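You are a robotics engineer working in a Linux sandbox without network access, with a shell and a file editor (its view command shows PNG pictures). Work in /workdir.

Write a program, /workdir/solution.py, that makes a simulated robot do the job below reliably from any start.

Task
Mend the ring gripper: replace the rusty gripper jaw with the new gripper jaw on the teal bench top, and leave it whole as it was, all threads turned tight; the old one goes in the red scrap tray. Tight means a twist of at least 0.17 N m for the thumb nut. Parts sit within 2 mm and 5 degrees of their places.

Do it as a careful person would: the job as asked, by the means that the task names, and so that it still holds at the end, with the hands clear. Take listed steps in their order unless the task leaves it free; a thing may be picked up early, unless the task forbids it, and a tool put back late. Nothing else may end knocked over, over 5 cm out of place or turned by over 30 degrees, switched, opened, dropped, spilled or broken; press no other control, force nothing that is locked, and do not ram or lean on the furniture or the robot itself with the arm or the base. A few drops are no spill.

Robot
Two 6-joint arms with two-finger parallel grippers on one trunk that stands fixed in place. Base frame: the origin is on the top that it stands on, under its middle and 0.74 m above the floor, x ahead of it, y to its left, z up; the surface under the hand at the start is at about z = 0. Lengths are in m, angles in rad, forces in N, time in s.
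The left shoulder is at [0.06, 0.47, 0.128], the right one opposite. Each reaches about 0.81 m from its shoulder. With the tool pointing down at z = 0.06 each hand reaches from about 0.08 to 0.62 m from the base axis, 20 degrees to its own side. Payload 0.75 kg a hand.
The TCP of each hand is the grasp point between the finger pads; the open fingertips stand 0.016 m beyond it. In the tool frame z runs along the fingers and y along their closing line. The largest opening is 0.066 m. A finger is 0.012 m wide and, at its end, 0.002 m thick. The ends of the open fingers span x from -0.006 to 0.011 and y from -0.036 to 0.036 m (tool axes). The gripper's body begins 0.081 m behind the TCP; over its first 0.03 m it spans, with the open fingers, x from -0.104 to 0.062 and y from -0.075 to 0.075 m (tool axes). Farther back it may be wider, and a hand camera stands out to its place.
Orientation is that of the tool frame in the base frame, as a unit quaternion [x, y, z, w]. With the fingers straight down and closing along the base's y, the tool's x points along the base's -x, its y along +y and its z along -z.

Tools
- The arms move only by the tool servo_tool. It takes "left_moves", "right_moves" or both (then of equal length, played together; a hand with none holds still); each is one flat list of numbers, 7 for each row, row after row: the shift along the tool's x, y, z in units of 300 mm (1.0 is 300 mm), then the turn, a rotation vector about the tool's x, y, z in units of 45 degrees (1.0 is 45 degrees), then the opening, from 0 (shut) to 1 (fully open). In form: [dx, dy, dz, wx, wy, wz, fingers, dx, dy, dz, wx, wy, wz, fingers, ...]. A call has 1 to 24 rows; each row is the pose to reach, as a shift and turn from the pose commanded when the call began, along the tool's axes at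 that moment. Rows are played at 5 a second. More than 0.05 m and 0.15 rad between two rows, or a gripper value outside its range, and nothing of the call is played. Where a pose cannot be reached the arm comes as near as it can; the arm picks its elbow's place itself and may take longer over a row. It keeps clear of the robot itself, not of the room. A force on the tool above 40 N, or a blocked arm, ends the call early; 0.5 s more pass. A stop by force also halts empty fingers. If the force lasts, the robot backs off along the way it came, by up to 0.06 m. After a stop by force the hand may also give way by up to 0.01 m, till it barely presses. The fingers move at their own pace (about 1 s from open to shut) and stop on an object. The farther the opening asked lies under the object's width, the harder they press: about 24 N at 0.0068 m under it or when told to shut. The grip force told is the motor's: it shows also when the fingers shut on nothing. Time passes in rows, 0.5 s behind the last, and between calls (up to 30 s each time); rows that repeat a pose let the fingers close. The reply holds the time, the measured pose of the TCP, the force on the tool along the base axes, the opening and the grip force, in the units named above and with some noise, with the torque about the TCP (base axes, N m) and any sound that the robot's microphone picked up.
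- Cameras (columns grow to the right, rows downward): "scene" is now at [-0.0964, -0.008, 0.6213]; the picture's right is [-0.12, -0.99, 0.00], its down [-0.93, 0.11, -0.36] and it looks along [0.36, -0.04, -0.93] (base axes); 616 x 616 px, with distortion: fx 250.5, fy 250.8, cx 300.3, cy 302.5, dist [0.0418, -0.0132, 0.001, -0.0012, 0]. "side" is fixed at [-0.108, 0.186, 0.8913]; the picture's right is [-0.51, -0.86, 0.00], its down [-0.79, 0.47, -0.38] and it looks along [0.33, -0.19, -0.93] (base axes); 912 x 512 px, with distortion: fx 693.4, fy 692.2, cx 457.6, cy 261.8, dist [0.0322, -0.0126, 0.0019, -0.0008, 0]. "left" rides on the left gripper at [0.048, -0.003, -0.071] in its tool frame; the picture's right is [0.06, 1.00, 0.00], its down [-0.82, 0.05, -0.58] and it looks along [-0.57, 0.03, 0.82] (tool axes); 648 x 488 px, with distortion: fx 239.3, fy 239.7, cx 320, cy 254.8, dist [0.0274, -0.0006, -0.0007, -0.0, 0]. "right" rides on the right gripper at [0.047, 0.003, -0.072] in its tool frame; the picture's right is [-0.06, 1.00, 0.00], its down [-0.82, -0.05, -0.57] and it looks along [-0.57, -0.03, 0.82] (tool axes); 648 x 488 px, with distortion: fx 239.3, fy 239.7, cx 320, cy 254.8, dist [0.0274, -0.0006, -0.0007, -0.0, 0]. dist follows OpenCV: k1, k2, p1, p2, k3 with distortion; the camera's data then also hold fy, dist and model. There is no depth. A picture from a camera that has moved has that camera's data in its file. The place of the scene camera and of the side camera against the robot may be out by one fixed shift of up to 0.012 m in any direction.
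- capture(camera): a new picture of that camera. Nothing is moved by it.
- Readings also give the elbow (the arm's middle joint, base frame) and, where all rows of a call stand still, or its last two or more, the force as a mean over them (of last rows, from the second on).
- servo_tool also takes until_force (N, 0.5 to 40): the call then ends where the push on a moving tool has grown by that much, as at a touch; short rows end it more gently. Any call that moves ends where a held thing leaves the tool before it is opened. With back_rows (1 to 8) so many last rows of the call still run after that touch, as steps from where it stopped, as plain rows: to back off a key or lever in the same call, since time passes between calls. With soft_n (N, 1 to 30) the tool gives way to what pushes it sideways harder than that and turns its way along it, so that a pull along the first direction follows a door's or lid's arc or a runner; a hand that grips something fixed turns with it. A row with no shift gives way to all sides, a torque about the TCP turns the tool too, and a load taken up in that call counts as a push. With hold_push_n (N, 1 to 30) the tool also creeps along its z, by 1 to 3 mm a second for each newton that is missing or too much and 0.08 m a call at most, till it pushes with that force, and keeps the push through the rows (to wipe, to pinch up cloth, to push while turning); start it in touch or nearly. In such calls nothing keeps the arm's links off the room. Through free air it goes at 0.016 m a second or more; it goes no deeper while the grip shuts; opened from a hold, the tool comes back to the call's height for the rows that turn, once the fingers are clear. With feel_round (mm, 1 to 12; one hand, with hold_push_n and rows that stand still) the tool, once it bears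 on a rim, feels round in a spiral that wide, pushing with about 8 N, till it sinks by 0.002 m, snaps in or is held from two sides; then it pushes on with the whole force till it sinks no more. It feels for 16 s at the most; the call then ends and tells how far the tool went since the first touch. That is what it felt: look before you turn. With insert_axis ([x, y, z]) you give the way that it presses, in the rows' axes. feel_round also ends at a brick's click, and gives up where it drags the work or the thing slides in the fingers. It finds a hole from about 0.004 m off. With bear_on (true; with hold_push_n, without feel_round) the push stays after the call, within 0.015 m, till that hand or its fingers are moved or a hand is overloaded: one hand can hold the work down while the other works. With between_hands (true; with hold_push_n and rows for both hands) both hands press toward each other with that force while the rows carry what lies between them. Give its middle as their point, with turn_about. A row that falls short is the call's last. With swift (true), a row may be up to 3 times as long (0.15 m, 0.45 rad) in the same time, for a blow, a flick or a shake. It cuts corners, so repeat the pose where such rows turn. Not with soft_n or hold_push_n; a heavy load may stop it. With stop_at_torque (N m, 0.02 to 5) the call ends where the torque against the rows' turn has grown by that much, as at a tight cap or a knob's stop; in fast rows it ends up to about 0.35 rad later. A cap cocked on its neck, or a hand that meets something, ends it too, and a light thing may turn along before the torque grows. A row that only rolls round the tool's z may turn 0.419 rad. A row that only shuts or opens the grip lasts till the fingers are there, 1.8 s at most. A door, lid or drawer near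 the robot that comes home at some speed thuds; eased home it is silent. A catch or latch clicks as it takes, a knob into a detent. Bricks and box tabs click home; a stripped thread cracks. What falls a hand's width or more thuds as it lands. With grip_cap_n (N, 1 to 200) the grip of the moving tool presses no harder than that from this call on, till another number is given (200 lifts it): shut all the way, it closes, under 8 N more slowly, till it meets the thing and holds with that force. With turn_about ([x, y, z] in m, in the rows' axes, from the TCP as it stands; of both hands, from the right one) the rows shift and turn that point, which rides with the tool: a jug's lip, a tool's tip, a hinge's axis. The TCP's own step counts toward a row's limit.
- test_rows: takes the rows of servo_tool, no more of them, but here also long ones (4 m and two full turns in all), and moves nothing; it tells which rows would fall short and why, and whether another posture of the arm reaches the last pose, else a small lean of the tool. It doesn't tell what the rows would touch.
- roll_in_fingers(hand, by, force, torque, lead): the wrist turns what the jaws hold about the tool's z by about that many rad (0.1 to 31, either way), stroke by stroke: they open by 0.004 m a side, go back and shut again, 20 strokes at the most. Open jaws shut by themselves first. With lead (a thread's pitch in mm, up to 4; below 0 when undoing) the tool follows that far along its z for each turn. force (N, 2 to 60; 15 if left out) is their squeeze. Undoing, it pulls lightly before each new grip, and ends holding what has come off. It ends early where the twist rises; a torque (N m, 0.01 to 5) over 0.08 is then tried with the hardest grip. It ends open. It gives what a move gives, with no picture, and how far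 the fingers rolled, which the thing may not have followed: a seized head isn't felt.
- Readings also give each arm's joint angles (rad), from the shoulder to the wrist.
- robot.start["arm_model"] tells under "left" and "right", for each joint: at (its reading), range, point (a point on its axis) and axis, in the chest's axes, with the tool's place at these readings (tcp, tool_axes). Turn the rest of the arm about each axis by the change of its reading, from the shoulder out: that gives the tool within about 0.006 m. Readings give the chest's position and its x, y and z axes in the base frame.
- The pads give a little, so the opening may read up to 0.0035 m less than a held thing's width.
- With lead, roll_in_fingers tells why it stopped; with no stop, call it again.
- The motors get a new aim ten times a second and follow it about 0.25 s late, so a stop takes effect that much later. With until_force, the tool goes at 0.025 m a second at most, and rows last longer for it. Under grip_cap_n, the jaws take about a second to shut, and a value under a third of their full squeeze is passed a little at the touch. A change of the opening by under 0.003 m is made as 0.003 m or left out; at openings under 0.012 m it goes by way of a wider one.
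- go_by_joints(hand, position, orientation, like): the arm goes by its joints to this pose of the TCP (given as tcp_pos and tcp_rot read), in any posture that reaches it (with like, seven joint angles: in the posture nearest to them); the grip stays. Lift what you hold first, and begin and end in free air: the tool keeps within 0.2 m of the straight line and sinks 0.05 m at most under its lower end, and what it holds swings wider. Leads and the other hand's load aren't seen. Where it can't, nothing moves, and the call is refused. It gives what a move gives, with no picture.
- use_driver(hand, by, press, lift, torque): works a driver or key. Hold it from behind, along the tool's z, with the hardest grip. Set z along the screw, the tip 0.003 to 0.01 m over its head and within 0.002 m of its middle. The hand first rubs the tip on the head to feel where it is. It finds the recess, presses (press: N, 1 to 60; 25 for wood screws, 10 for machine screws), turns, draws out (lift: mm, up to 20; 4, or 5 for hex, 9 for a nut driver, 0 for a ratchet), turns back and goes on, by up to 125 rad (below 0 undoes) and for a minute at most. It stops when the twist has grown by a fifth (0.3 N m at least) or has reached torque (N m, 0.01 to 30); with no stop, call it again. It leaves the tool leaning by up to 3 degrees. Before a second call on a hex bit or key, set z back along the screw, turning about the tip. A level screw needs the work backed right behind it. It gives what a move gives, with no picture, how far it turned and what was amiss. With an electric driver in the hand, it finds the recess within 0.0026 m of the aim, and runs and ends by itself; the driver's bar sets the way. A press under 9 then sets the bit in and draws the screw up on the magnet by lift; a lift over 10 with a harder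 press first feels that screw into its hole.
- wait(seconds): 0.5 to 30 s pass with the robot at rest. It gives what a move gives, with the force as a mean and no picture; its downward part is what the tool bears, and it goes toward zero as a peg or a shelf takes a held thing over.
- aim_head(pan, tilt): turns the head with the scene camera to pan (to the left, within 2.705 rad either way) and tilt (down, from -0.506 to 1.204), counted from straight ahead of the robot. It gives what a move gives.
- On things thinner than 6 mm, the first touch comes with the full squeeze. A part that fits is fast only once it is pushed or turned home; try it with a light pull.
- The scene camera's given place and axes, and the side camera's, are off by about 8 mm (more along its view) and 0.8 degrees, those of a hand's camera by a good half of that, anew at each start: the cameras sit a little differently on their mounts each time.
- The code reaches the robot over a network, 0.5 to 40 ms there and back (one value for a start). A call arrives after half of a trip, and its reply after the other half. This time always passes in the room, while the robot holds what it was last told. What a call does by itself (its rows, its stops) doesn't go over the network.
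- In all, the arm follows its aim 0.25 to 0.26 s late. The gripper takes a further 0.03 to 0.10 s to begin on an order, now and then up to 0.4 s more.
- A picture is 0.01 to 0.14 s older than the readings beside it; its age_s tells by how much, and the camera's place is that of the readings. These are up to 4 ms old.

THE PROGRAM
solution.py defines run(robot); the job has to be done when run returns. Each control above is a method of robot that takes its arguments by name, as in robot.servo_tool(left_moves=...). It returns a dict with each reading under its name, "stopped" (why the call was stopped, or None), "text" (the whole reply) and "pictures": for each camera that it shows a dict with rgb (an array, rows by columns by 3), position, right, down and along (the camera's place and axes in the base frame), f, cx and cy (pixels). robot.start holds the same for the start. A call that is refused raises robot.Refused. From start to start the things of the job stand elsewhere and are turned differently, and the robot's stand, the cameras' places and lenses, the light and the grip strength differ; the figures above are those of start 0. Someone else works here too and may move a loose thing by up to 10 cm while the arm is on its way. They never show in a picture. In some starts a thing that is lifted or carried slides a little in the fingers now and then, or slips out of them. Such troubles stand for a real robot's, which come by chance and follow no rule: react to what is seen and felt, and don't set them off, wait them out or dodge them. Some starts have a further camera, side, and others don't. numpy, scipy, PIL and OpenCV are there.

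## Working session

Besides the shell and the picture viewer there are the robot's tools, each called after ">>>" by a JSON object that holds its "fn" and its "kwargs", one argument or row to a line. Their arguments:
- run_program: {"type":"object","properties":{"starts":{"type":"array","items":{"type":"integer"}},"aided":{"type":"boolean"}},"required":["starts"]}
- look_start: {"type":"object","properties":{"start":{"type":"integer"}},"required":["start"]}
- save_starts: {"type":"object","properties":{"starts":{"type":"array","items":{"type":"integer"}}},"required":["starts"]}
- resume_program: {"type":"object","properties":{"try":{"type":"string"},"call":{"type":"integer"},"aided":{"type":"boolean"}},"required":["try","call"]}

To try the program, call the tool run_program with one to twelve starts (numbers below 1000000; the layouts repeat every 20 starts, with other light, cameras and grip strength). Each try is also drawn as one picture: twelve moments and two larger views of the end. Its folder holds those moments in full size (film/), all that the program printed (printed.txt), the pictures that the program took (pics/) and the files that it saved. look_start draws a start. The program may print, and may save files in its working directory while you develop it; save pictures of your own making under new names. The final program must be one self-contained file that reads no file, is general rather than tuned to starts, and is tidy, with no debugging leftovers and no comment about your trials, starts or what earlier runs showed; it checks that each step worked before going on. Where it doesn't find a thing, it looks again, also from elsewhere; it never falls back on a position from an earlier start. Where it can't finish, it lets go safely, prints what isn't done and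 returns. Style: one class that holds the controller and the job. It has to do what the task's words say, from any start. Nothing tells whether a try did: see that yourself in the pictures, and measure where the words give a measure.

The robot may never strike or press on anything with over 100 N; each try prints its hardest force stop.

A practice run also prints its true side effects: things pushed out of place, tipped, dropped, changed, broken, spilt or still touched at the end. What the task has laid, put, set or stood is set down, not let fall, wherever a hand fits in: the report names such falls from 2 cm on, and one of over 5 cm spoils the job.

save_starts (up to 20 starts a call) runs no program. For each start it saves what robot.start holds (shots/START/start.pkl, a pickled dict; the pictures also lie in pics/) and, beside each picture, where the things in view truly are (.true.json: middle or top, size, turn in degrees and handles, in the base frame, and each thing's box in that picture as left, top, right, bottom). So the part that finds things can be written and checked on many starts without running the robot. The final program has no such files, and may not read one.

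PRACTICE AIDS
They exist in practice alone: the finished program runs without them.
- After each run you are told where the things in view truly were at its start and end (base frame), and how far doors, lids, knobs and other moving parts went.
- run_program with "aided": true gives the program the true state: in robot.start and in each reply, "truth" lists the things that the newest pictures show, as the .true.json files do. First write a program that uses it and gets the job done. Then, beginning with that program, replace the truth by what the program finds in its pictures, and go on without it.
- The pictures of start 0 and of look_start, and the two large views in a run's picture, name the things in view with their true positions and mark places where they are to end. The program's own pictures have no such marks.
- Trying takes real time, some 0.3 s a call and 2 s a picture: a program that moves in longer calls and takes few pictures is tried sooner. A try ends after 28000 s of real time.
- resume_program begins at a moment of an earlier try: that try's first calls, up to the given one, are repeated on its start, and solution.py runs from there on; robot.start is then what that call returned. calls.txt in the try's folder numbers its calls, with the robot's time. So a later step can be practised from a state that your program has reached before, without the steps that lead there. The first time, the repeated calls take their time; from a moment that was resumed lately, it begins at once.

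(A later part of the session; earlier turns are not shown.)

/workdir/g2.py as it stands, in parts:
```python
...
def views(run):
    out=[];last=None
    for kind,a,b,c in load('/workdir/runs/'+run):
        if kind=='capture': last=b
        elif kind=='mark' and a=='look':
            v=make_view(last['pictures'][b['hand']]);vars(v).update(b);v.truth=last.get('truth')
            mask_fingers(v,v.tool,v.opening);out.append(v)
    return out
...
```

```bash
cd /workdir && sed -n 620,870p part4.py; cat devjob.py
```

```text
        """Makes arm the working one, parks the other, and calibrates it if that is still to do."""
        if arm is not self.arm:
            self.travel(self.parking())
            self.arm = arm
        if len(arm.lessons) < 3:
            self.calibrate()

    def calibrate(self):
        """Looks at the ring gripper from several sides, to learn how far the arm's readings are off."""
        arm, balls = self.arm, hand_balls(FULL_OPENING)
        way = self.fixture[:2, 3] - arm.points[0, :2]
        toward, way = np.arctan2(way[1], way[0]), way / norm(way)
        self.set_fingers(FULL_OPENING)
        for back, height, turn in ((0.06, 0.19, 0), (0.02, 0.17, 65), (0.02, 0.16, -65), (0.13, 0.15, 0),
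                                   (0.09, 0.17, 30), (0.09, 0.17, -30), (0.02, 0.16, 0)):
            poses = (pointing_down(np.r_[self.fixture[:2, 3] - more * way, height if arm.lessons else 0.19], toward + turn * DEG)
                     for more in back + np.arange(0, 0.2, 0.02))
            tool = next((pose for pose in poses if self.access(arm, pose, balls, None) > 35 * MM), None)
            if tool is not None and len(arm.lessons) < 4:
                self.travel(tool)
                self.look()
        if len(arm.lessons) < 3:
            raise Trouble(f'the {arm.hand} hand does not make out the ring gripper')

    def look(self):
        """A picture from the working hand; what the hand holds and how it stands to the ring gripper are measured."""
        arm = self.arm
        view = make_view(self.robot.capture(camera=arm.hand)['pictures'][arm.hand])
        if not arm.mount_known:
            self.find_mount(view)
        view.pose = self.tool() @ arm.mount
        mask_fingers(view, self.tool(), arm.opening)
        if arm.load:
            self.watch_load(view)
        view.located = arm.mount_known and self.locate(view)
        if arm.load:
            arm.load.pose = self.tool() @ arm.load.held
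        return view

    def find_mount(self, view):
        """Measures, from the outline of the open fingers, how the camera sits on the hand."""
        arm, view.pose = self.arm, SAME
        fit = fit_pose(view, [(finger_shape(arm.opening), inv(arm.mount))], SAME, spread(5 * MM, 0.5 * DEG),
                       reaches=(25, 18, 12, 8, 5, 3, 2, 2))
        if fit.share > 0.75:
            arm.mount, arm.mount_known = arm.mount @ inv(fit.pose), True

    def watch_load(self, view):
        """Measures how the held part sits in the fingers."""
        part, tool = self.arm.load, self.tool()
        shapes, others = [(part.kind.form, SAME)], self.solids(part)
        doubt = spread(np.array([1, 0.7, 2.5]) * MM, np.radians([0.7, 2.5, 1.5]), tool)
        fit = max((fit_pose(view, shapes, lifted(part.pose, -slide), doubt, others) for slide in (0, 4 * MM)), key=merit)
        if fit.share < 0.58:
            slid = [tool @ frame((0, 0, z * MM), (0, pitch * DEG, 0)) @ part.held
                    for z in range(-9, 25, 3) for pitch in (0, -8, 8, -16, 16)]
            other = best_fit(view, shapes, slid, doubt, others, 14, 8)
            fit = other if merit(other) > merit(fit) + 0.15 else fit
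        if part.kind.holes:
            fit = match_holes(view, part.kind.form, fit, doubt, others, 12 * DEG)
        if fit.share > 0.5:
            part.pose, part.held = fit.pose, inv(tool) @ fit.pose

    def locate(self, view):
        """Corrects the pose of a hand's picture by the ring gripper in it, and learns the arm's errors from that."""
        arm, parts, centre = self.arm, self.assembly(), self.fixture[:3, 3]
        others = [(part.kind.form, part.pose) for part in self.things if part.state not in ('home', 'lost')]
        given, tool = view.pose, inv(arm.shift) @ self.tool()
        view.pose = tool @ arm.mount

        def about_fixture(point, axes=SAME):
            lever = np.eye(6)
            lever[:3, 3:] = np.cross(np.eye(3), centre - point).T
            return lever @ np.kron(np.eye(2), axes[:3, :3])

        at_tool = about_fixture(tool[:3, 3])
        effect = np.hstack([at_tool @ slope_at(arm), about_fixture(arm.base[:3, 3]), about_fixture(view.pose[:3, 3], view.pose)])
        doubt = effect @ arm.doubt @ effect.T + at_tool @ spread(0.7 * MM, 0.2 * DEG) @ at_tool.T
        starts, reaches = [self.fixture], (5, 3, 2, 2)
        if len(arm.lessons) < 3:
            starts, reaches = [], (12, 9, 6, 4, 3, 2, 2)
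            for turned in (self.fixture @ standing(0, 0, 0, yaw) for yaw in np.radians([0, -5, 5])):
                edges = visible_edges(view, parts, turned, others)
                if len(edges.points) > 30:
                    middle = edges.spots.mean(0)
                    here, there = on_level(view, [middle, middle + best_shift(view, edges, 55)[0]], 50 * MM)
                    starts.append(frame(there - here) @ turned)
        fit = max((fit_pose(view, parts, self.fixture, doubt, others, reaches, start) for start in starts), key=merit, default=None)
        if fit is None or fit.share < 0.55 or fit.count < (18 if len(arm.lessons) > 2 else 60):
            view.pose = given
            return False
        view.pose = self.fixture @ inv(fit.pose) @ view.pose
        if not arm.load and all(np.abs(arm.angles - angles).max() > 0.08 for angles in arm.lessons):
            gain = arm.doubt @ effect.T @ inv(doubt)
            change = gain @ gap(self.fixture, self.fixture @ inv(fit.pose) @ self.fixture)
            arm.doubt = arm.doubt - gain @ (doubt - fit.doubt) @ gain.T
            arm.offsets, arm.base = arm.offsets + change[:6], nudged(arm.base, change[6:12])
            arm.mount = arm.mount @ frame(change[12:15], change[15:])
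            arm.lessons.append(arm.angles)
        arm.shift = view.pose @ inv(self.tool() @ arm.mount) @ arm.shift
        return True

    # ---- Moving ---------------------------------------------------------------------------------
    def travel(self, goal):
        """Goes up, across at a height that clears the things on the bench, round what is taller, and down to goal."""
        arm = self.arm
        balls, slack = hand_balls(arm.opening, arm.load), 0 if len(arm.lessons) > 1 else 20 * MM
        if norm(gap(self.tool(), goal)[[0, 1, 3, 4, 5]] / (1, 1, 20, 20, 20)) < 6 * MM:
            return self.go(goal)
        up, over = (raised(pose, balls, self.level() + slack) for pose in (self.tool(), goal))
        if up[2, 3] > self.tool()[2, 3] + 3 * MM:
            self.go(up)
        routes = []
        for detour in ((0, 0, 0), (0.05, 0, 0), (-0.05, 0, 0), (0.1, 0, 0), (-0.08, 0, 0.04), (0, 0.08, 0), (0, -0.08, 0)):
            path = straight_path(arm, arm.angles, over)
            if path and any(detour):
                via = frame(detour) @ true_tool(arm, (path[len(path) // 2] + path[(len(path) - 1) // 2]) / 2)
                path = straight_path(arm, arm.angles, via)
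                path = path and path + (straight_path(arm, path[-1], over) or [])
            if path:
                rooms = [room(true_tool(arm, angles), balls, self.furniture) for angles in [arm.angles] + path]
                routes.append((min(rooms) - min(rooms[0], rooms[-1], 3 * MARGIN + slack), path))
                if routes[-1][0] > -2 * MM:
                    break
        spare, path = max(routes, key=lambda route: route[0], default=(-1, None))
        if spare < -15 * MM:
            raise Trouble(f'the {arm.hand} hand finds no way to {np.round(goal[:3, 3], 2)}')
        self.run_joints(path)
        if over[2, 3] > goal[2, 3] + 1 * MM:
            self.go(goal)

    def go(self, goal, pace=30 * MM):
        path = straight_path(self.arm, self.arm.angles, goal)
        if path is None:
            raise Trouble(f'the {self.arm.hand} hand cannot reach {np.round(goal[:3, 3], 2)}')
        self.run_joints(path, pace)

    def lower(self, goal):
        """Goes straight down to goal in short steps, and stops where something is in the way."""
        drop = self.tool()[2, 3] - goal[2, 3]
        for height in np.linspace(drop, 0, max(2, int(drop / (12 * MM)) + 2))[1:]:
            step = lifted(goal, height)
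            self.go(step, pace=6 * MM)
            if self.tool()[2, 3] > step[2, 3] + 4.5 * MM and self.land(2 * MM):
                self.go(lifted(self.tool(), 10 * MM))
                raise Trouble('something is in the way')

    def trim(self, goal, tolerance, point=(0, 0, 0), tries=4):
        """Brings a point of the tool within tolerance of its place at goal; tells whether it got there."""
        for attempt in range(tries + 1):
            miss = gap(self.tool() @ frame(point), goal @ frame(point))
            if (np.abs(miss) < tolerance).all():
                return True
            if attempt < tries:
                self.run_joints([self.arm.angles + fine_step(self.arm, miss, tolerance, point)])
        return False

    def dip(self, angles, depth):
        """Lowers the tool from these angles, or raises it, by the shoulder alone: the other joints stay at rest."""
        arm, shoulder = self.arm, np.eye(6)[1]
        turn = -depth / slope_at(arm)[2, 1]
        self.play([angles + arm.sag + shoulder * (turn + np.sign(turn) * arm.friction[1])])

    def land(self, most):
        """Lowers the tool gently, by so much at most; tells whether something has stopped it."""
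        angles, height, lever = self.arm.angles, self.tool()[2, 3], abs(slope_at(self.arm)[2, 1])
        for depth in lever * np.arange(0.7 * GIVE, most / lever + 3 * GIVE, 0.45 * GIVE):
            self.dip(angles, depth)
            sunk = height - self.tool()[2, 3]
            if sunk > most or depth - sunk > lever * GIVE * (1 if sunk > 0.7 * MM else 2):
                return sunk <= most
        return True

    def roll(self, angle, **options):
        """Turns the wrist anticlockwise, as seen from above."""
        arm, count = self.arm, int(np.ceil(abs(angle) / 0.401))
        step = np.eye(6)[5] * angle * np.sign(slope_at(arm)[5, 5])
        return self.play([arm.aim + step * (i + 1) / max(count, 1) for i in range(max(count, 1))], **options)

    def let_go(self, opening):
        """Takes the strain off the joints and opens the fingers."""
        arm = self.arm
        self.play([arm.angles + arm.sag])
        arm.load = None
        self.set_fingers(opening)

    def loosen_empty_hand(self):
        if self.arm.grip == 0 and not self.arm.load:
            self.let_go(max(self.arm.opening + 12 * MM, NUT_OPENING))

    def set_fingers(self, opening):
        grip = min(opening / FULL_OPENING, 1.0)
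        if grip != self.arm.grip:
            self.arm.grip = grip
            self.play([self.arm.aim] * 2)

    def run_joints(self, path, pace=30 * MM):
        """Moves through joint angles, leading each moving joint by its friction, and learns that lead."""
        arm, aims, way = self.arm, [], np.zeros(6)
        before, start = arm.angles, arm.aim
        for angles in path:
            way = np.where(np.abs(angles - before) > 3e-4, np.sign(angles - before), way)
            end = np.where(way == 0, start, angles + arm.sag + way * arm.friction)
            aims.append(end)
            before, start = angles, end
        far = np.abs(path[-1] - arm.angles).max() > 0.1
        self.play(aims, pace)
        short = np.clip(path[-1] - arm.angles, -0.02, 0.02) * (way != 0)
        arm.sag = arm.sag + short * (0.7 if far else 0.45)
        arm.friction = np.clip(arm.friction + way * short * (0.1 if far else 0.25), FRICTION / 2, FRICTION * 1.6)

    def play(self, aims, pace=30 * MM, **options):
        """Sends joint aims as rows of the tool's pose, which count from the aim sent last."""
        arm, rows = self.arm, []
        for start, end in zip([arm.aim] + aims, aims):
            count = 1
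            if np.any((end - start)[:5]):
                marks = [forward(arm, start + (end - start) * part)[0] for part in np.linspace(0, 1, 4)]
                steps = np.array([gap(a, b) for a, b in zip(marks, marks[1:])])
                count = int(3 * max(norm(steps[:, :3], axis=1).max() / pace, norm(steps[:, 3:], axis=1).max() / 0.135)) + 1
            rows += [start + (end - start) * (i + 1) / count for i in range(count)]
        for first in range(0, len(rows), 24):
            back, moves = inv(forward(arm, arm.aim)[0]), []
            for aim in rows[first:first + 24]:
                step = back @ forward(arm, aim)[0]
                moves += [*(step[:3, 3] / 0.3), *(turn_of(step) / (np.pi / 4)), arm.grip]
            reply = self.read(self.robot.servo_tool(**{arm.hand + '_moves': [float(x) for x in moves]}, **options))
            arm.aim = arm.angles if reply['stopped'] or 'out of reach' in reply['text'] else aim
            self.check_reply(reply)
            if reply['stopped']:
                break
        return reply

    def check_reply(self, reply):
        arm, why = self.arm, reply['stopped'] or ''
        if arm.load and ('left the tool' in why or arm.opening < arm.load.hold.width - 5 * MM):
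            part, arm.load = arm.load, None
            part.state, part.fallen = 'lost', True
            raise Trouble(f'the {part.name} slipped out of the fingers')
        if why and 'torque grew' not in why:
            raise Trouble(why)


def run(robot):
    RingGripperRepair(robot).run()
"""dev wrapper: trace, checkpoints, truth"""
import job, pickle, time, functools, traceback
from job import *
from dev import Log
np.set_printoptions(suppress=True,precision=1,linewidth=220)
KINDS=dict(TRAY=TRAY,RING=RING,COVER=COVER,NUT=NUT,JAW=JAW)
def g6(a,b):
    g=gap(a,b); return np.r_[g[:3]*1e3,np.degrees(g[3:])]
def fmt(a):
    if hasattr(a,'name'): return a.name
    if hasattr(a,'hand'): return a.hand
    if isinstance(a,np.ndarray) and a.shape==(4,4): return str(a[:3,3]*1e3)
    if isinstance(a,(float,np.floating)): return f'{a:.4g}'
    if isinstance(a,(bool,np.bool_,int,str)) or a is None: return str(a)
    if isinstance(a,np.ndarray) and a.shape==(3,): return str(a*1e3)
    return '.'
TRACED='prepare take_off find_rust scrap fit check_whole finish unscrew screw_on start_thread tighten wrist_span reach_nut comes_off bring fetch put_aside set_down leave insert line_up survey find visit discover follow calibrate travel land stand_up'.split()
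class Dev(RingGripperRepair):
    skip_until=None; stop_at=None; depth=0
    def say(self,*a):
        self.tr.write(f'{self.robot.n:4d} {self.last["time_s"]:6.1f} '+' '*self.depth+' '.join(str(x) for x in a)+'\n');self.tr.flush()
    def read(self,reply):
        self.last=reply
        for l in reply['text'].split('\n'):
            if l.startswith(('heard','stopped in')) or 'out of reach' in l or 'fall short' in l:
                if 'torque grew' not in l: self.say('!!',l[:170])
        return super().read(reply)
    def rel(self,pose): return g6(self.fixture,pose)
    def truth_of(self,part):
        T=self.truth or []
        names={'NUT':['thumb nut'],'RING':['guard ring'],'COVER':['jaw cover'],'TRAY':['scrap tray'],'JAW':['rusty gripper jaw'] if part.tint=='rust' else ['gripper jaw']}
        k=[k for k,v in KINDS.items() if v is part.kind][0]
        T=[t for t in T if t['name'] in names[k]]
        if not T or part.pose is None or self.centre is None: return ''
        mid=centre_of(part.kind.form,part.pose)-self.fixture[:3,3]
        t=min(T,key=lambda t:norm(np.array(t['centre'])-self.centre-mid))
        return f"true-est {(np.array(t['centre'])-self.centre-mid)*1e3} yaw {t['yaw']} tilt {t['tilt']}/{np.degrees(tilt_of(part.pose)):.0f}"
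    def look(self):
        t0=self.tool();self.fits_seen=[]
        v=super().look()
        self.truth=self.robot.last.get('truth')
        a=self.arm;s=f'look#{self.npic} loc={v.located}'
        if self.fits_seen: f=self.fits_seen[-1];s+=f' {f.share:.2f}/{f.count}'
        s+=f' corr {g6(t0,self.tool())}'
        if a.load:
            p=a.load;s+=f'\n{"":14}{" "*self.depth}load {self.load_fit} held {p.held[:3,3]*1e3} tilt {np.degrees(p.held[:2,2])}'
            if p.seat is not None and norm(gap(self.fixture@p.seat,p.pose)[:2])<.02: s+=f' to seat {g6(self.fixture@p.seat,p.pose)}'
            s+=' '+self.truth_of(p)
        self.say(s)
        self.robot.mark('look',dict(n=self.npic,pose=v.pose,tool=self.tool(),opening=a.opening,hand=a.hand,fixture=self.fixture,things=[(t.name,t.state,t.pose,t.seat) for t in self.things],furniture=[p for f,p in self.furniture]))
        self.npic+=1
        return v
    def watch_load(self,view):
        super().watch_load(view);f=max(self.fits_seen,key=merit);self.load_fit=f'{f.share:.2f}/{f.count}x{len(self.fits_seen)}';self.fits_seen=[]
    def accept(self,fit,part):
        before=part.pose;ok=super().accept(fit,part)
        self.say('accept',part.name,ok,f'{fit.share:.2f}/{fit.count}',g6(before,fit.pose) if before is not None and fit.pose is not None else '','at',self.rel(fit.pose) if fit.pose is not None else '',self.truth_of(part) if ok else '')
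        return ok
    def grip(self,part,hold):
        if part.state not in('threaded','home'): self.say('grip rank',hold.rank,'lean',round(np.degrees(np.arccos(-self.tool()[2,2]))),self.arm.hand,self.arm.angles.round(2))
        super().grip(part,hold)
    def roll(self,angle,**o):
        r=super().roll(angle,**o)
        if self.arm.grip==0:
            nut=min(self.nuts,key=lambda n:norm((self.fixture@n.seat)[:2,3]-self.tool()[:2,3]))
            self.say(f'roll {angle:.2f} tq',r[self.arm.hand+'_wrist_torque'][2],'w',self.arm.opening,'stop' if r['stopped'] else '','tool',(self.tool()[:3,3]-(self.fixture@nut.seat)[:3,3])*1e3)
        return r
    def dip(self,angles,depth):
        super().dip(angles,depth);a=self.arm
        self.say(f'dip {depth*1e3:.1f} moved',g6(true_tool(a,angles),self.tool())[:3],'F',np.array(self.last[a.hand+'_contact_force']),'sag',(a.sag*1e3).round(),'fr',round(a.friction[1]*1e3))
    def attempt(self,name,step,**k):
        if self.skip_until:
            if name!=self.skip_until: return True
            self.skip_until=None
        if name==self.stop_at: raise SystemExit
        self.save(name);self.say('==',name);t=time.time();n=self.robot.n
        ok=super().attempt(name,step,**k);self.say(f'== {ok} {self.robot.n-n} calls {time.time()-t:.0f} s');return ok
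    hazard=None; fuse=None
    def play(self,aims,pace=30*MM,**o):
        a=self.arm
        if not(self.hazard and a.load and a.grip==0): return super().play(aims,pace,**o)
        if self.fuse is None: self.fuse=self.rng.exponential(self.hazard)
        t=self.last['time_s'];marks=[forward(a,x)[0] for x in [a.aim]+list(aims)]
        need=.5+.2*sum(1+int(max(norm(gap(p,q)[:3])/pace,norm(gap(p,q)[3:])/.135)) for p,q in zip(marks,marks[1:]))
        if need<self.fuse:
            r=super().play(aims,pace,**o);self.fuse-=self.last['time_s']-t;return r
        k=self.fuse/need*len(aims);i=int(k);self.fuse=None;pts=[a.aim]+list(aims)
        super().play(list(aims[:i])+[pts[i]+(pts[i+1]-pts[i])*(k-i)],pace)
        self.drop()
    def drop(self):
        a=self.arm;p=a.load;self.say('INJECT',p.name,'at',self.rel(p.pose));a.load=None
        self.set_fingers(a.opening+4*MM);self.robot.wait(seconds=.5);self.set_fingers(0);p.state,p.fallen='lost',True
        raise Trouble(f'the {p.name} slipped out of the fingers (injected)')
    def save(self,name):
        st={k:v for k,v in vars(self).items() if k not in('robot','tr','last','skip_until','stop_at','fits_seen','hazard','fuse','rng')}
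        kinds=[[k for k,v in KINDS.items() if v is t.kind][0] for t in self.things]
        pickle.dump((self.robot.n,st,kinds),open(f'ck_{self.robot.n}.pkl','wb'))
        open('cks.txt','a').write(f'{self.robot.n} {name}\n')
def traced(name):
    fn=getattr(RingGripperRepair,name)
    def call(self,*a,**k):
        self.say('>',name,*[fmt(x) for x in a]);self.depth+=1
        try:
            r=fn(self,*a,**k)
            if r is not None and name in('tighten','wrist_span','reach_nut','comes_off','land'): self.say('<',np.degrees(r) if name=='wrist_span' else fmt(r))
            return r
        except Exception as e:
            if not getattr(e,'said',0): self.say('TROUBLE',repr(e));e.said=1
            raise
        finally: self.depth-=1
    return call
for n in TRACED:
    if hasattr(RingGripperRepair,n): setattr(Dev,n,traced(n))
class Rob(Log):
    def __getattr__(s,name):
        f=Log.__getattr__(s,name)
        def call(**kw):
            s.last=f(**kw);return s.last
        return call
_fit=job.fit_pose
def make(robot,resume=None,stop_at=None,cls=Dev,hazard=None,seed=0):
    j=cls.__new__(cls);j.tr=open('trace.txt','w');j.robot=R=Rob(robot);R.last=robot.start;j.last=robot.start;j.fits_seen=[];j.stop_at=stop_at
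    def fit(*a,**k):
        f=_fit(*a,**k);j.fits_seen.append(f);return f
    job.fit_pose=fit
    j.hazard=hazard;j.rng=np.random.default_rng(seed+int(abs(robot.start['left_tcp_pos'][0])*1e4))
    if resume:
        run,call=resume
        R.n,st,kinds=pickle.load(open(f'/workdir/runs/{run}/ck_{call}.pkl','rb'));vars(j).update(st);j.depth=0
        for t,k in zip(j.things,kinds):
            t.kind=KINDS[k]
            for a,b in dict(hold=None,fallen=False,misses=0).items(): vars(t).setdefault(a,b)
        j.skip_until=[l.split(' ',1)[1].strip() for l in open(f'/workdir/runs/{run}/cks.txt') if l.startswith(f'{call} ')][-1]
    else:
        j.npic=0;j.truth=None;j.centre=None
        for t in robot.start.get('truth') or []:
            if t['name']=='guard ring': j.centre=np.r_[t['centre'][:2],0]
        j.__init__(R)
    return j
def go(robot,**k):
    j=make(robot,**k)
    try: j.run()
    except SystemExit: j.save(j.stop_at)
    except Exception: traceback.print_exc()
```

```bash
cd /workdir && cat g2.py ov.py tr.sh dev.py | head -220; cat mock.py; ls runs | tail -30; du -sh runs
```

```text
"""dev: views of a devjob run (with marks), overlays, bundle fit"""
from job import *
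from dev import load
np.set_printoptions(suppress=True,precision=2,linewidth=200)
def views(run):
    out=[];last=None
    for kind,a,b,c in load('/workdir/runs/'+run):
        if kind=='capture': last=b
        elif kind=='mark' and a=='look':
            v=make_view(last['pictures'][b['hand']]);vars(v).update(b);v.truth=last.get('truth')
            mask_fingers(v,v.tool,v.opening);out.append(v)
    return out
def crop(v,pose,centre,half=100,s=4):
    c=pixels(v,placed(pose,np.array([centre])*MM))[0]
    x0,y0=int(c[0]-half),int(c[1]-half)
    M=np.array([[s,0,-(x0-.5)*s-.5],[0,s,-(y0-.5)*s-.5]],float)
    return cv2.warpAffine(np.ascontiguousarray(v.rgb[...,::-1]),M,(2*half*s,2*half*s),flags=cv2.INTER_CUBIC),M
def tile(ims,cols,out='/workdir/v/m.png'):
    while len(ims)%cols: ims.append(np.zeros_like(ims[0]))
    cv2.imwrite(out,np.vstack([np.hstack(ims[i:i+cols]) for i in range(0,len(ims),cols)]))
def show(v,parts,pose,centre,half=100,s=4,blockers=()):
    im,M=crop(v,pose,centre,half,s)
    e=visible_edges(v,parts,pose,blockers)
    if len(e.points):
        off,found=find_edges(v,e,2)
        for u,ok in zip(e.spots@M[:,:2].T+M[:,2],found&(abs(off)<.8)): cv2.circle(im,tuple(u.round().astype(int)),2,(0,255,0) if ok else (255,0,255),-1)
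    return im
def bundle(build,P,V,poses,iters=(4,3,2,1.5,1.5),free=None,blockers=None):
    keys=free or list(P)
    for reach in iters:
        A=[];B=[];form=build(P)
        ders=[]
        for k in keys:
            Q=dict(P);Q[k]+=.001;ders.append(build(Q))
        for i,(v,pose) in enumerate(zip(V,poses)):
            eye=placed(inv(pose),v.pose[:3,3]);E=outline(form,eye)
            pts=placed(pose,E[:,:3]);sp=pixels(v,pts);ok=in_sight(v,sp)&~hidden(E[:,:3],eye,form)
            for f,w in (blockers[i] if blockers else ()):
                ok&=~hidden(placed(inv(w),pts),placed(inv(w),v.pose[:3,3]),f)
            if not ok.any() or any(len(outline(d,eye))!=len(E) for d in ders): continue
            al=pixels(v,pts+1e-4*E[:,3:6]@pose[:3,:3].T)-sp;ac=al[:,::-1]*(-1,1)/norm(al,axis=1,keepdims=True)
            e=Record(points=pts[ok],spots=sp[ok],across=ac[ok],dark=E[ok,6]);off,found=find_edges(v,e,reach)
            J=np.stack([((pixels(v,placed(pose,outline(d,eye)[:,:3]))-sp)*ac).sum(1)[ok]/.001 for d in ders],1)
            A.append(J[found]);B.append(off[found])
        A=np.vstack(A);B=np.concatenate(B);x=np.zeros(len(keys))
        for _ in range(5):
            w=1/(1+((B-A@x)/(reach/4))**2);H=A.T@(A*w[:,None])+np.eye(len(keys))*.3;x=np.linalg.solve(H,A.T@(w*B))
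        for k,d in zip(keys,x): P[k]+=d
    sd=np.sqrt(np.diag(inv(H)))*.5
    print(' '.join(f'{k}={P[k]:.2f}({s:.2f})' for k,s in zip(keys,sd)),'inl',(abs(B-A@x)<.7).mean().round(2),len(B))
    return P
"""ov.py run thing half scale cols n..."""
from g2 import *
import sys
run,name,half,s,cols=sys.argv[1:6];V=views(run);ims=[]
K={'jaw':JAW,'nut':NUT,'rin':RING,'cov':COVER}
for n in sys.argv[6:]:
    v=V[int(n)];t=[t for t in v.things if t[0]==name][0];k=[K[x] for x in K if x in name][-1]
    n=int(n);tp=t[2]
    if t[1]!='held' and n+1<len(V): tp=[t for t in V[n+1].things if t[0]==name][0][2] if [t for t in V[n+1].things if t[0]==name][0][1]!='held' else tp
    im=show(v,[(k.form,SAME)],tp,centre_of(k.form,SAME)*1e3,int(half),int(s));cv2.putText(im,str(n),(5,25),0,.9,(0,255,255),2);ims.append(im)
tile(ims,int(cols))
#!/bin/sh
# tr.sh run from to [lines] [skip]
awk "/$2/,/$3/" runs/$1/trace.txt | grep -v " dip \|> land\|< True\|> follow\|> line_up\|> discover\|> set_down" | sed 's/  */ /g; s/\[ /[/g; s/ \]/]/g; s/-0\. /0 /g' | cut -c1-200 | tail -n +${5:-1} | head -${4:-60}
"""Development helpers (logging proxy, kinematics)."""
import numpy as np, pickle, time
from scipy.spatial.transform import Rotation as Rot

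class Log:
    def __init__(s, robot):
        s._r = robot; s.start = robot.start; s.Refused = robot.Refused
        s.f = open('log.pkl', 'wb'); s.n = 0; s.note = None
        pickle.dump(('start', {}, robot.start, None), s.f)
    def mark(s, kind, data):
        pickle.dump(('mark', kind, data, None), s.f); s.f.flush()
    def __getattr__(s, name):
        fn = getattr(s._r, name)
        def call(**kw):
            r = fn(**kw); s.n += 1
            pickle.dump((name, kw, r, s.note), s.f); s.f.flush()
            return r
        return call

def load(path):
    out = []
    with open(path + '/log.pkl', 'rb') as f:
        while True:
            try: out.append(pickle.load(f))
            except EOFError: return out

IDX = [0, 1, 3, 4, 5, 6]
class Kin:
    def __init__(s, start, h):
        m = start['arm_model'][h]
        s.q0 = np.array(m['at'])[IDX]; s.pt = np.array(m['point'])[IDX] + start['chest position']
        s.ax = np.array(m['axis'])[IDX]; s.ax /= np.linalg.norm(s.ax, axis=1)[:, None]
        s.T0 = np.eye(4); s.T0[:3, :3] = Rot.from_matrix(np.array(m['tool_axes']).T).as_matrix(); s.T0[:3, 3] = np.array(m['tcp']) + start['chest position']
    def fk(s, q, jac=False):
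        T = np.eye(4); A = []; P = []
        for i in range(6):
            A.append(T[:3, :3] @ s.ax[i]); P.append(T[:3, :3] @ s.pt[i] + T[:3, 3])
            E = np.eye(4); E[:3, :3] = Rot.from_rotvec(s.ax[i] * (q[i] - s.q0[i])).as_matrix(); E[:3, 3] = s.pt[i] - E[:3, :3] @ s.pt[i]
            T = T @ E
        T = T @ s.T0
        if not jac: return T
        A = np.array(A)
        return T, np.vstack([np.cross(A, T[:3, 3] - np.array(P)).T, A.T])
    def ik(s, T, q):
        q = np.array(q, float)
        for _ in range(50):
            F, J = s.fk(q, True)
            e = np.r_[T[:3, 3] - F[:3, 3], Rot.from_matrix(T[:3, :3] @ F[:3, :3].T).as_rotvec()]
            d = np.linalg.solve(J.T @ J + 1e-6 * np.eye(6), J.T @ e)
            q += d * min(1, 0.3 / max(1e-9, np.abs(d).max()))
            if np.abs(d).max() < 1e-7: break
        return q

def pose(r, h):
    T = np.eye(4); T[:3, :3] = Rot.from_quat(r[h + '_tcp_rot']).as_matrix(); T[:3, 3] = r[h + '_tcp_pos']; return T
def down(p, yaw, pitch=0.0):
    T = np.eye(4); T[:3, 3] = p
    T[:3, :3] = Rot.from_euler('z', yaw).as_matrix() @ Rot.from_euler('y', -pitch).as_matrix() @ np.diag([-1., 1, -1]); return T

class Drv:
    def __init__(s, robot):
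        s.r = Log(robot); s.last = robot.start; s.grip = {'left': 1., 'right': 1.}
        s.kin = {h: Kin(robot.start, h) for h in s.grip}
        s.cmd = {h: pose(robot.start, h) for h in s.grip}
    def q(s, h): return np.array(s.last[h + '_joint angles'])[IDX]
    def rows(s, h, Ts, **kw):
        rows = []
        for T in Ts:
            D = np.linalg.inv(s.cmd[h]) @ T
            rows += list(D[:3, 3] / 0.3) + list(Rot.from_matrix(D[:3, :3]).as_rotvec() / (np.pi / 4)) + [s.grip[h]]
        s.cmd[h] = Ts[-1]; s.r.note = (h, Ts[-1])
        s.last = s.r.servo_tool(**{h + '_moves': [float(x) for x in rows]}, **kw)
        return s.last
    def move(s, h, T, step=0.03, hold=0, **kw):
        C = s.cmd[h]; d = T[:3, 3] - C[:3, 3]; w = Rot.from_matrix(T[:3, :3] @ C[:3, :3].T).as_rotvec()
        n = int(max(1, np.ceil(np.linalg.norm(d) / step), np.ceil(np.linalg.norm(w) / 0.12)))
        Ts = []
        for i in range(1, n + 1):
            X = np.eye(4); X[:3, 3] = C[:3, 3] + d * i / n; X[:3, :3] = Rot.from_rotvec(w * i / n).as_matrix() @ C[:3, :3]; Ts.append(X)
        Ts += [Ts[-1]] * hold
        for i in range(0, len(Ts), 24): r = s.rows(h, Ts[i:i + 24], **kw)
        return r
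"""offline planning check with the true layouts"""
from devjob import *
import json,sys
class R:
    Refused=KeyError
    def __init__(s,n): s.start=pickle.load(open(f'shots/{n}/start.pkl','rb'))
    def capture(s,camera): return s.start
def world(n):
    j=RingGripperRepair(R(n));j.survey()
    T=json.load(open(f'shots/{n}/pics/000_scene.true.json'))['things'];t=T[0]
    j.new_jaw.pose=standing(*t['centre'][:2],0,t['yaw']*DEG);j.new_jaw.state='loose'
    j.arm=min(j.arms,key=lambda arm: norm(arm.points[0,:2]-j.fixture[:2,3]))
    return j
H=lambda ws:' '.join(w.arm.hand[0]+str(w.hold.rank)+'!'*int(w.order[0]) for w in ws[:4])
def one(n):
    t0=time.time();j=world(n)
    out=f'{n} {j.fixture[:2,3]*1e3} {j.arm.hand[0]} tray {j.tray.state} spans '+str([int(np.degrees(np.diff(j.wrist_span(u))[0])) for u in j.nuts])
    for u in j.nuts: u.state='lost'
    out+=' | ring '+H(j.ways(j.ring,RING.grips,[j.ring.pose],MARGIN))
    j.ring.state=j.cover.state='lost'
    jaw=j.jaws[2];goals=[standing(*placed(j.tray.pose,(x*MM,0,0))[:2],TRAY_FLOOR,yaw) for x in (0,25,-25) for yaw in np.arange(8)*TURN/8]
    out+=' | slot '+H(j.ways(jaw,JAW.grips,[jaw.pose],MARGIN))+' | tray '+H(j.ways(jaw,JAW.grips,goals,MARGIN))+' | new '+H(j.ways(j.new_jaw,JAW.grips+JAW.pinches,[j.new_jaw.pose],-.0025))
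    out+=f' | view {j.viewpoint(j.new_jaw.pose[:3,3]) is not None} {j.viewpoint(j.tray.pose[:3,3]) is not None} free {len(j.free_places(.045,[j.arm]))} {len(j.free_places(.08,[j.arm]))}'
    return out+f' {time.time()-t0:.1f}'
if __name__=='__main__':
    import multiprocessing as mp
    print('\n'.join(mp.Pool(2).map(one,range(20))))
017_start2
017_start7
018_start2
018_start7
019_start7
020_start7
021_start13
021_start2
021_start8
021_start9
022_start0
022_start1
022_start10
022_start13
022_start14
022_start2
022_start3
022_start4
022_start5
022_start6
022_start8
022_start9
023_start0
023_start13
023_start14
023_start2
023_start4
023_start6
023_start8
023_start9
4.2G	runs
```

```bash
cd /workdir && ./tr.sh 023_start2 "== fit the new jaw" "== fit the jaw cover" 70
```

```text
 367 497.8 == fit the new jaw
 367 497.8 > fit new jaw
 367 497.8 > bring new jaw .
 367 497.8 > fetch new jaw .
 367 497.8 > find new jaw
 367 497.8 > travel [240. -451.3 290.]
 369 500.6 > visit [343.4 -141.7 15.]
 369 500.6 > travel [330.3 -156.9 120.5]
 371 504.3 look#36 loc=True 0.71/146 corr [0.5 0. 0.2 0.1 -0.1 -0.]
 371 504.3 accept new jaw True 0.80/118 at [88.1 -70.8 1.3 0.7 0 53.7] true-est [-0.2 0. -1.3] yaw 54.0 tilt 0/1
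 372 506.8 > travel [340.3 -138.9 75.3]
 376 509.2 look#37 loc=True 0.89/47 corr [-0.2 0 -0.4 0. -0.2 0.1]
 376 509.2 accept new jaw True 0.80/117 [0 0.2 -0.5 0. 0 0.1] at [88.1 -70.5 0.8 0.7 -0.1 53.8] true-est [-0.2 -0.2 -0.8] yaw 54.0 tilt 0/1
 382 514.2 look#38 loc=True 0.70/19 corr [0.3 -0.6 0.3 -0.1 0.1 -0.]
 382 514.2 accept new jaw True 0.81/91 [0.5 -0.2 -0.8 -0.4 -0.5 -0.1] at [88.5 -70.7 0.1 0.1 -0.3 53.7] true-est [-0.4 -0.2 -0.1] yaw 54.0 tilt 0/0
 382 514.2 grip rank 0 lean 1 right [0.9 0.4 1.7 -0.1 1.1 -0.]
 385 518.1 look#39 loc=True 0.84/31 corr [-0.1 0.3 -0.3 0 0. -0.]
 load 0.85/56x2 held [1.7 0 23.6] tilt [0 0.6] true-est [-0.1 0.4 -0.2] yaw 53.0 tilt 1/0
 385 518.1 > insert new jaw [251.3 -94.6 42.]
 385 518.1 > travel [251.1 -96.3 105.6]
 389 525.0 look#40 loc=True 0.65/264 corr [-0.1 0.3 0.3 0. 0. 0.]
 load 0.77/49x2 held [1.5 0 24.2] tilt [-0.5 1.1] to seat [-0.6 0 41.3 0.6 0.3 1.6] true-est [-0.6 -0.2 -0.3] yaw -90.0 tilt 1/1
 393 528.0 look#41 loc=True 0.63/199 corr [-0.1 0.1 -0.3 0.1 0. -0.1]
 load 0.82/53x2 held [1.6 0. 23.8] tilt [-0.4 1.2] to seat [-0.1 0. 11.4 0.3 0 0.] true-est [-0.1 -0.4 -0.4] yaw -91.0 tilt 1/0
 397 530.3 look#42 loc=True 0.60/187 corr [-0.2 -0.3 0.3 0. 0. -0.1]
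 load 0.78/51x2 held [1.6 0.1 23.8] tilt [-0.3 1.1] to seat [0.2 -0.1 9.7 -0.1 -0.3 0.2] true-est [-0.2 -0.4 0.3] yaw -91.0 tilt 1/0
 402 533.4 look#43 loc=True 0.68/207 corr [0.1 0.1 -0.3 0 -0.1 -0.1]
 load 0.81/48x2 held [-1.2 -0.1 26.7] tilt [4.5 1.3] to seat [0.6 -1.7 5.6 -4.5 -0.4 -0.6] true-est [-0.5 0.3 3.4] yaw -91.0 tilt 1/5
 410 539.4 < False
 416 543.5 look#44 loc=True 0.60/183 corr [0.2 0.2 -0.1 -0.1 0.1 0.2]
 load 0.83/50x2 held [-1.3 -0.7 27.2] tilt [3.6 1.6] to seat [-0.6 1. 2.7 1.2 0.1 -1.5] true-est [0.5 1. 3.3] yaw -91.0 tilt 6/1
 416 543.5 > leave new jaw
 420 547.1 look#45 loc=True 0.67/292 corr [-0.3 0.1 0.7 -0.2 -0.1 -0.1]
 420 547.1 accept new jaw True 0.59/72 [0.9 1.5 2.5 -0.4 -0.9 -0.2] at [0.3 -23. 47. 1.1 -0.2 -91.7] true-est [0.1 -4.7 -2.] yaw -90.0 tilt 15/1
 420 547.1 TROUBLE Trouble('the new jaw does not sit in its place')
 420 547.1 > fit new jaw
 420 547.1 > bring new jaw .
 420 547.1 > fetch new jaw .
 421 548.5 > travel [251. -93.9 121.]
 423 549.2 look#46 loc=True 0.68/301 corr [-0.2 -0.3 -0.3 -0.1 0 0.2]
 423 549.2 accept new jaw True 0.58/77 [0.3 0.4 0.8 -1.1 -0.2 0.3] at [0.5 -22.6 47.8 0.5 -1.3 -91.4] true-est [-0.1 -5.6 -2.8] yaw -90.0 tilt 15/1
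 429 554.4 look#47 loc=True 0.63/174 corr [0 0.4 -0.2 0.4 0.1 -0.1]
 429 554.4 accept new jaw True 0.57/59 [0. 4.6 -0.3 1. 0.2 -1.1] at [0.6 -18. 47.5 1.1 -0.3 -92.5] true-est [-0.2 -9.8 -2.5] yaw -90.0 tilt 15/1
 432 556.9 grip rank 0 lean 1 right [1.1 0.3 1.7 -0.1 1.1 2.8]
 435 560.2 look#48 loc=True 0.69/250 corr [0.2 -0.3 0.3 -0.1 -0.1 0.1]
 load 0.45/29x10 held [1.3 0.9 23.4] tilt [0.5 0.2] to seat [0.4 6. 32.4 0.3 -0.9 -2.2] true-est [-1.1 -9.4 -2.4] yaw -91.0 tilt 15/1
 435 560.2 > insert new jaw [251.3 -94.6 42.]
 435 560.2 > travel [250.3 -96.2 105.4]
 439 563.2 look#49 loc=True 0.69/272 corr [-0.2 0.2 -0.1 0. 0.1 -0.]
 load 0.48/31x10 held [1.3 0.9 23.4] tilt [0.5 0.2] to seat [-0.5 -0.3 40.1 0. 0.3 -0.4] true-est [-0.7 -9.2 -2.1] yaw -89.0 tilt 15/0
 443 566.5 look#50 loc=True 0.65/206 corr [0.3 -0.2 -0.3 0.1 0. -0.]
 load 0.59/41x10 held [1.5 -0.5 26.6] tilt [-0.5 1.2] to seat [-0.1 1. 9.2 1.8 0.6 -2.6] true-est [-0.3 -8.8 1.8] yaw -90.0 tilt 13/2
 448 569.8 look#51 loc=True 0.70/231 corr [-0.2 0.3 0. -0.1 0. -0.1]
 load 0.53/35x10 held [1.3 -0.4 27.4] tilt [-0.6 1.2] to seat [-0.3 0.8 8. 1.6 0.3 -1.2] true-est [0. -8.7 3.] yaw -88.0 tilt 12/2
 453 573.3 look#52 loc=True 0.68/225 corr [0.1 -0.2 0.2 0.1 0. -0.]
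 load 0.49/32x10 held [1.3 -0.4 27.4] tilt [-0.6 1.2] to seat [0.4 -0.1 9.6 1.6 0.2 0.2] true-est [0.4 -8.8 3.4] yaw -86.0 tilt 12/2
 462 580.4 < False
 468 584.5 look#53 loc=True 0.64/190 corr [0.1 -0.2 0 -0.1 -0.1 0.]
 load 0.71/42x10 held [5.9 -0.8 33.3] tilt [-8.7 1.8] to seat [0.2 6.2 -4.1 8.1 1.2 0.1] true-est [0.2 -7.3 12.3] yaw -87.0 tilt 2/8
 468 584.5 > leave new jaw
 472 588.7 look#54 loc=True 0.75/311 corr [0 0.3 0.3 -0.3 -0.1 0.2]
 472 588.7 accept new jaw True 0.60/75 [-0.9 -1.1 8.6 -5.2 0.7 -0.5] at [-0.6 -20.2 46.4 0.9 3.8 -90.5] true-est [-0.1 -1.5 -0.3] yaw -90.0 tilt 16/3
 472 588.7 TROUBLE Trouble('the new jaw does not sit in its place')
 472 588.7 > fit new jaw
 472 588.7 > bring new jaw .
 472 588.7 > fetch new jaw .
 473 590.1 > travel [251.3 -92.1 120.3]
 475 590.9 look#55 loc=True 0.70/315 corr [-0.1 0.1 -0.1 0. 0. -0.]
 475 590.9 accept new jaw True 0.69/87 [0.3 -1.6 -0.8 -1.8 -1.5 0.2] at [-0.3 -21.8 45.6 0.6 1.1 -90.4] true-est [0.2 -0.7 0.4] yaw -90.0 tilt 16/1
 481 596.7 look#56 loc=True 0.62/168 corr [-0.2 0 -0.3 0.3 0.1 0.1]
```

```bash
cd /workdir && python - <<'E'
from g2 import *
V=views('023_start2')
v=V[60]
import pprint
for t in v.truth: print(t)
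E
```

```text
{'name': 'gripper jaw', 'centre': [0.25, -0.093, 0.07], 'size': [0.033, 0.014, 0.048], 'yaw': -90.0, 'tilt': 16, 'foot_top_z': [0.042, 0.097]}
{'name': 'gripper jaw', 'centre': [0.272, -0.057, 0.066], 'size': [0.033, 0.014, 0.048], 'yaw': 30.0, 'tilt': 0, 'foot_top_z': [0.042, 0.09]}
{'name': 'gripper jaw', 'centre': [0.228, -0.057, 0.066], 'size': [0.033, 0.014, 0.048], 'yaw': 150.0, 'tilt': 0, 'foot_top_z': [0.042, 0.09]}
{'name': 'jaw cover', 'centre': [0.377, -0.34, 0.012], 'size': [0.11, 0.11, 0.024], 'yaw': -134.0, 'tilt': 0, 'foot_top_z': [0.0, 0.024]}
{'name': 'guard ring', 'centre': [0.04, -0.139, 0.01], 'size': [0.11, 0.11, 0.02], 'yaw': -45.0, 'tilt': 0, 'foot_top_z': [0.0, 0.02]}
{'name': 'thumb nut', 'centre': [0.319, -0.201, 0.017], 'size': [0.022, 0.022, 0.034], 'yaw': 17.0, 'tilt': 0, 'foot_top_z': [0.0, 0.034]}
{'name': 'thumb nut', 'centre': [0.119, -0.06, 0.017], 'size': [0.022, 0.022, 0.034], 'yaw': 7.0, 'tilt': 0, 'foot_top_z': [0.0, 0.034]}
{'name': 'thumb nut', 'centre': [0.139, -0.14, 0.017], 'size': [0.022, 0.022, 0.034], 'yaw': 54.0, 'tilt': 0, 'foot_top_z': [0.0, 0.034]}
{'name': 'rusty gripper jaw', 'centre': [0.214, -0.287, 0.028], 'size': [0.033, 0.014, 0.048], 'yaw': 0.0, 'tilt': 0, 'foot_top_z': [0.004, 0.052]}
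{'name': 'red scrap tray', 'top': [0.215, -0.284, 0.004], 'size': [0.12, 0.09], 'yaw': -72.0}
{'name': 'scrap tray', 'centre': [0.215, -0.284, 0.015], 'size': [0.13, 0.1, 0.03], 'yaw': -72.0, 'tilt': 0, 'foot_top_z': [0.0, 0.03]}
{'name': 'leaflet', 'centre': [0.5, -0.042, 0.133], 'size': [0.42, 0.193, 0.265], 'yaw': -92.0, 'tilt': 0, 'foot_top_z': [0.0, 0.265]}
```

```bash
cd /workdir && python ov.py 023_start2 "new jaw" 75 4 3 39 40 42 43 44 45
```

```text
(no output)
```

View /workdir/v/m.png

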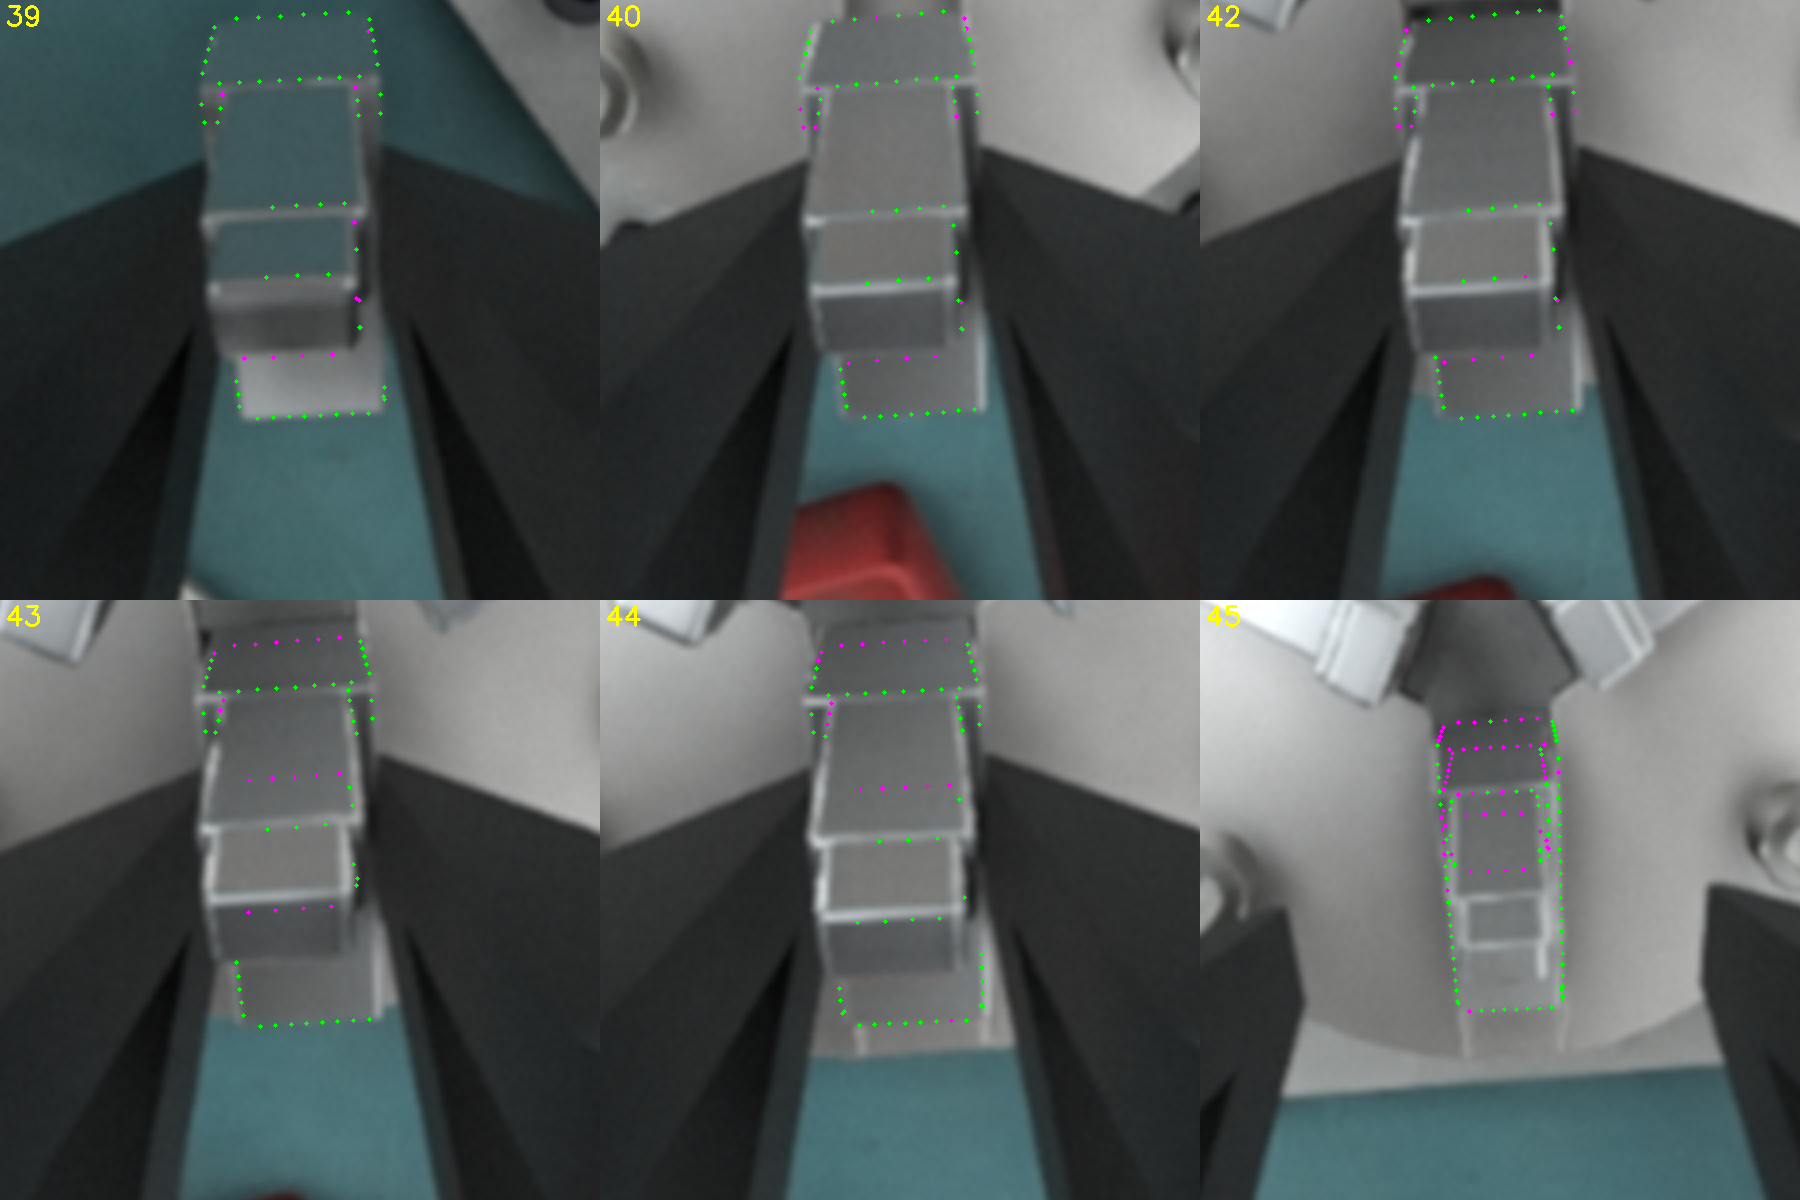

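```bash
cd /workdir && cat slides.py; python slides.py 023 | head -40; python slides.py 022 | head -40
```

```text
import sys,re,glob,numpy as np
for d in sorted(glob.glob(f'runs/{sys.argv[1]}_*'),key=lambda d:int(d.split('start')[1])):
    out=[];cur=[];name=''
    for l in open(d+'/trace.txt'):
        m=re.search(r'load .* held \[([^\]]*)\]',l)
        if m: cur.append(float(m.group(1).split()[2]))
        if re.search(r'> leave|slipped out',l) and 'TROUBLE' in l or '> leave' in l:
            n=re.search(r'(nut \d|ring|cover|rusty|new)',l).group(1).replace('nut ','n')[:3]
            z0={'n':29,'rin':22,'cov':23,'rus':24,'new':24}.get(n,29)
            s=max(cur)-z0 if cur else 0
            out.append(n+(f'+{s:.0f}' if s>2 else '')+('!DROP@'+l.split()[0] if 'slipped' in l else ''));cur=[]
    print(d[5:],' '.join(out))
023_start0 n1 n2 n3 rin cov rus new+4 cov rin n1 n2 n3
023_start2 n1 n2 n3 rin cov rus new+3 new+9 new new+20 new
023_start4 n1 n2 n3 rin cov!DROP@340 rus new+6 new+13 new cov+3 rin n1 n2 n3 n3 n3
023_start6 n1 n2 n3 rin cov rus new cov rin n1 n2 n3
023_start8 n1 n2 n3 rin cov rus new new cov rin n1 n2
023_start9 n1 n2 n3 rin cov rus rus new cov rin+2 n1 n2 n3
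023_start13 n1 n2 n3 rin cov rus new new+3 cov rin n1 n2 n3
023_start14 n1+2 n2!DROP@166 n2 n3+4 rin cov rus new+3 cov rin n1 n2 n3
022_start0 n1 n2 n3 rin cov rus+10 rus
022_start1 n1 n2 n3 rin cov rus
022_start2 n1 n2!DROP@166
022_start3 n1 n2 n3+2 rin cov rus+2
022_start4 n1 n2 n3 rin cov+9 rus+7 rus
022_start5 n1+3 n2 n3 rin cov rus rus
022_start6 n1 n2 n3 rin cov rus
022_start8 n1 n2+3 n3 rin cov rus new new cov rin+3 rin
022_start9 n1+2 n2 n3 rin cov rus rus+7 rus+14 rus+6
022_start10 n1+2 n2+19 n3+2 rin cov rus+8 rus
022_start13 n1!DROP@80 n2 n3 rin+3 cov rus+7 new new cov rin
022_start14 n1 n2+3 n3!DROP@257 rin cov rus+8 rus+3
```

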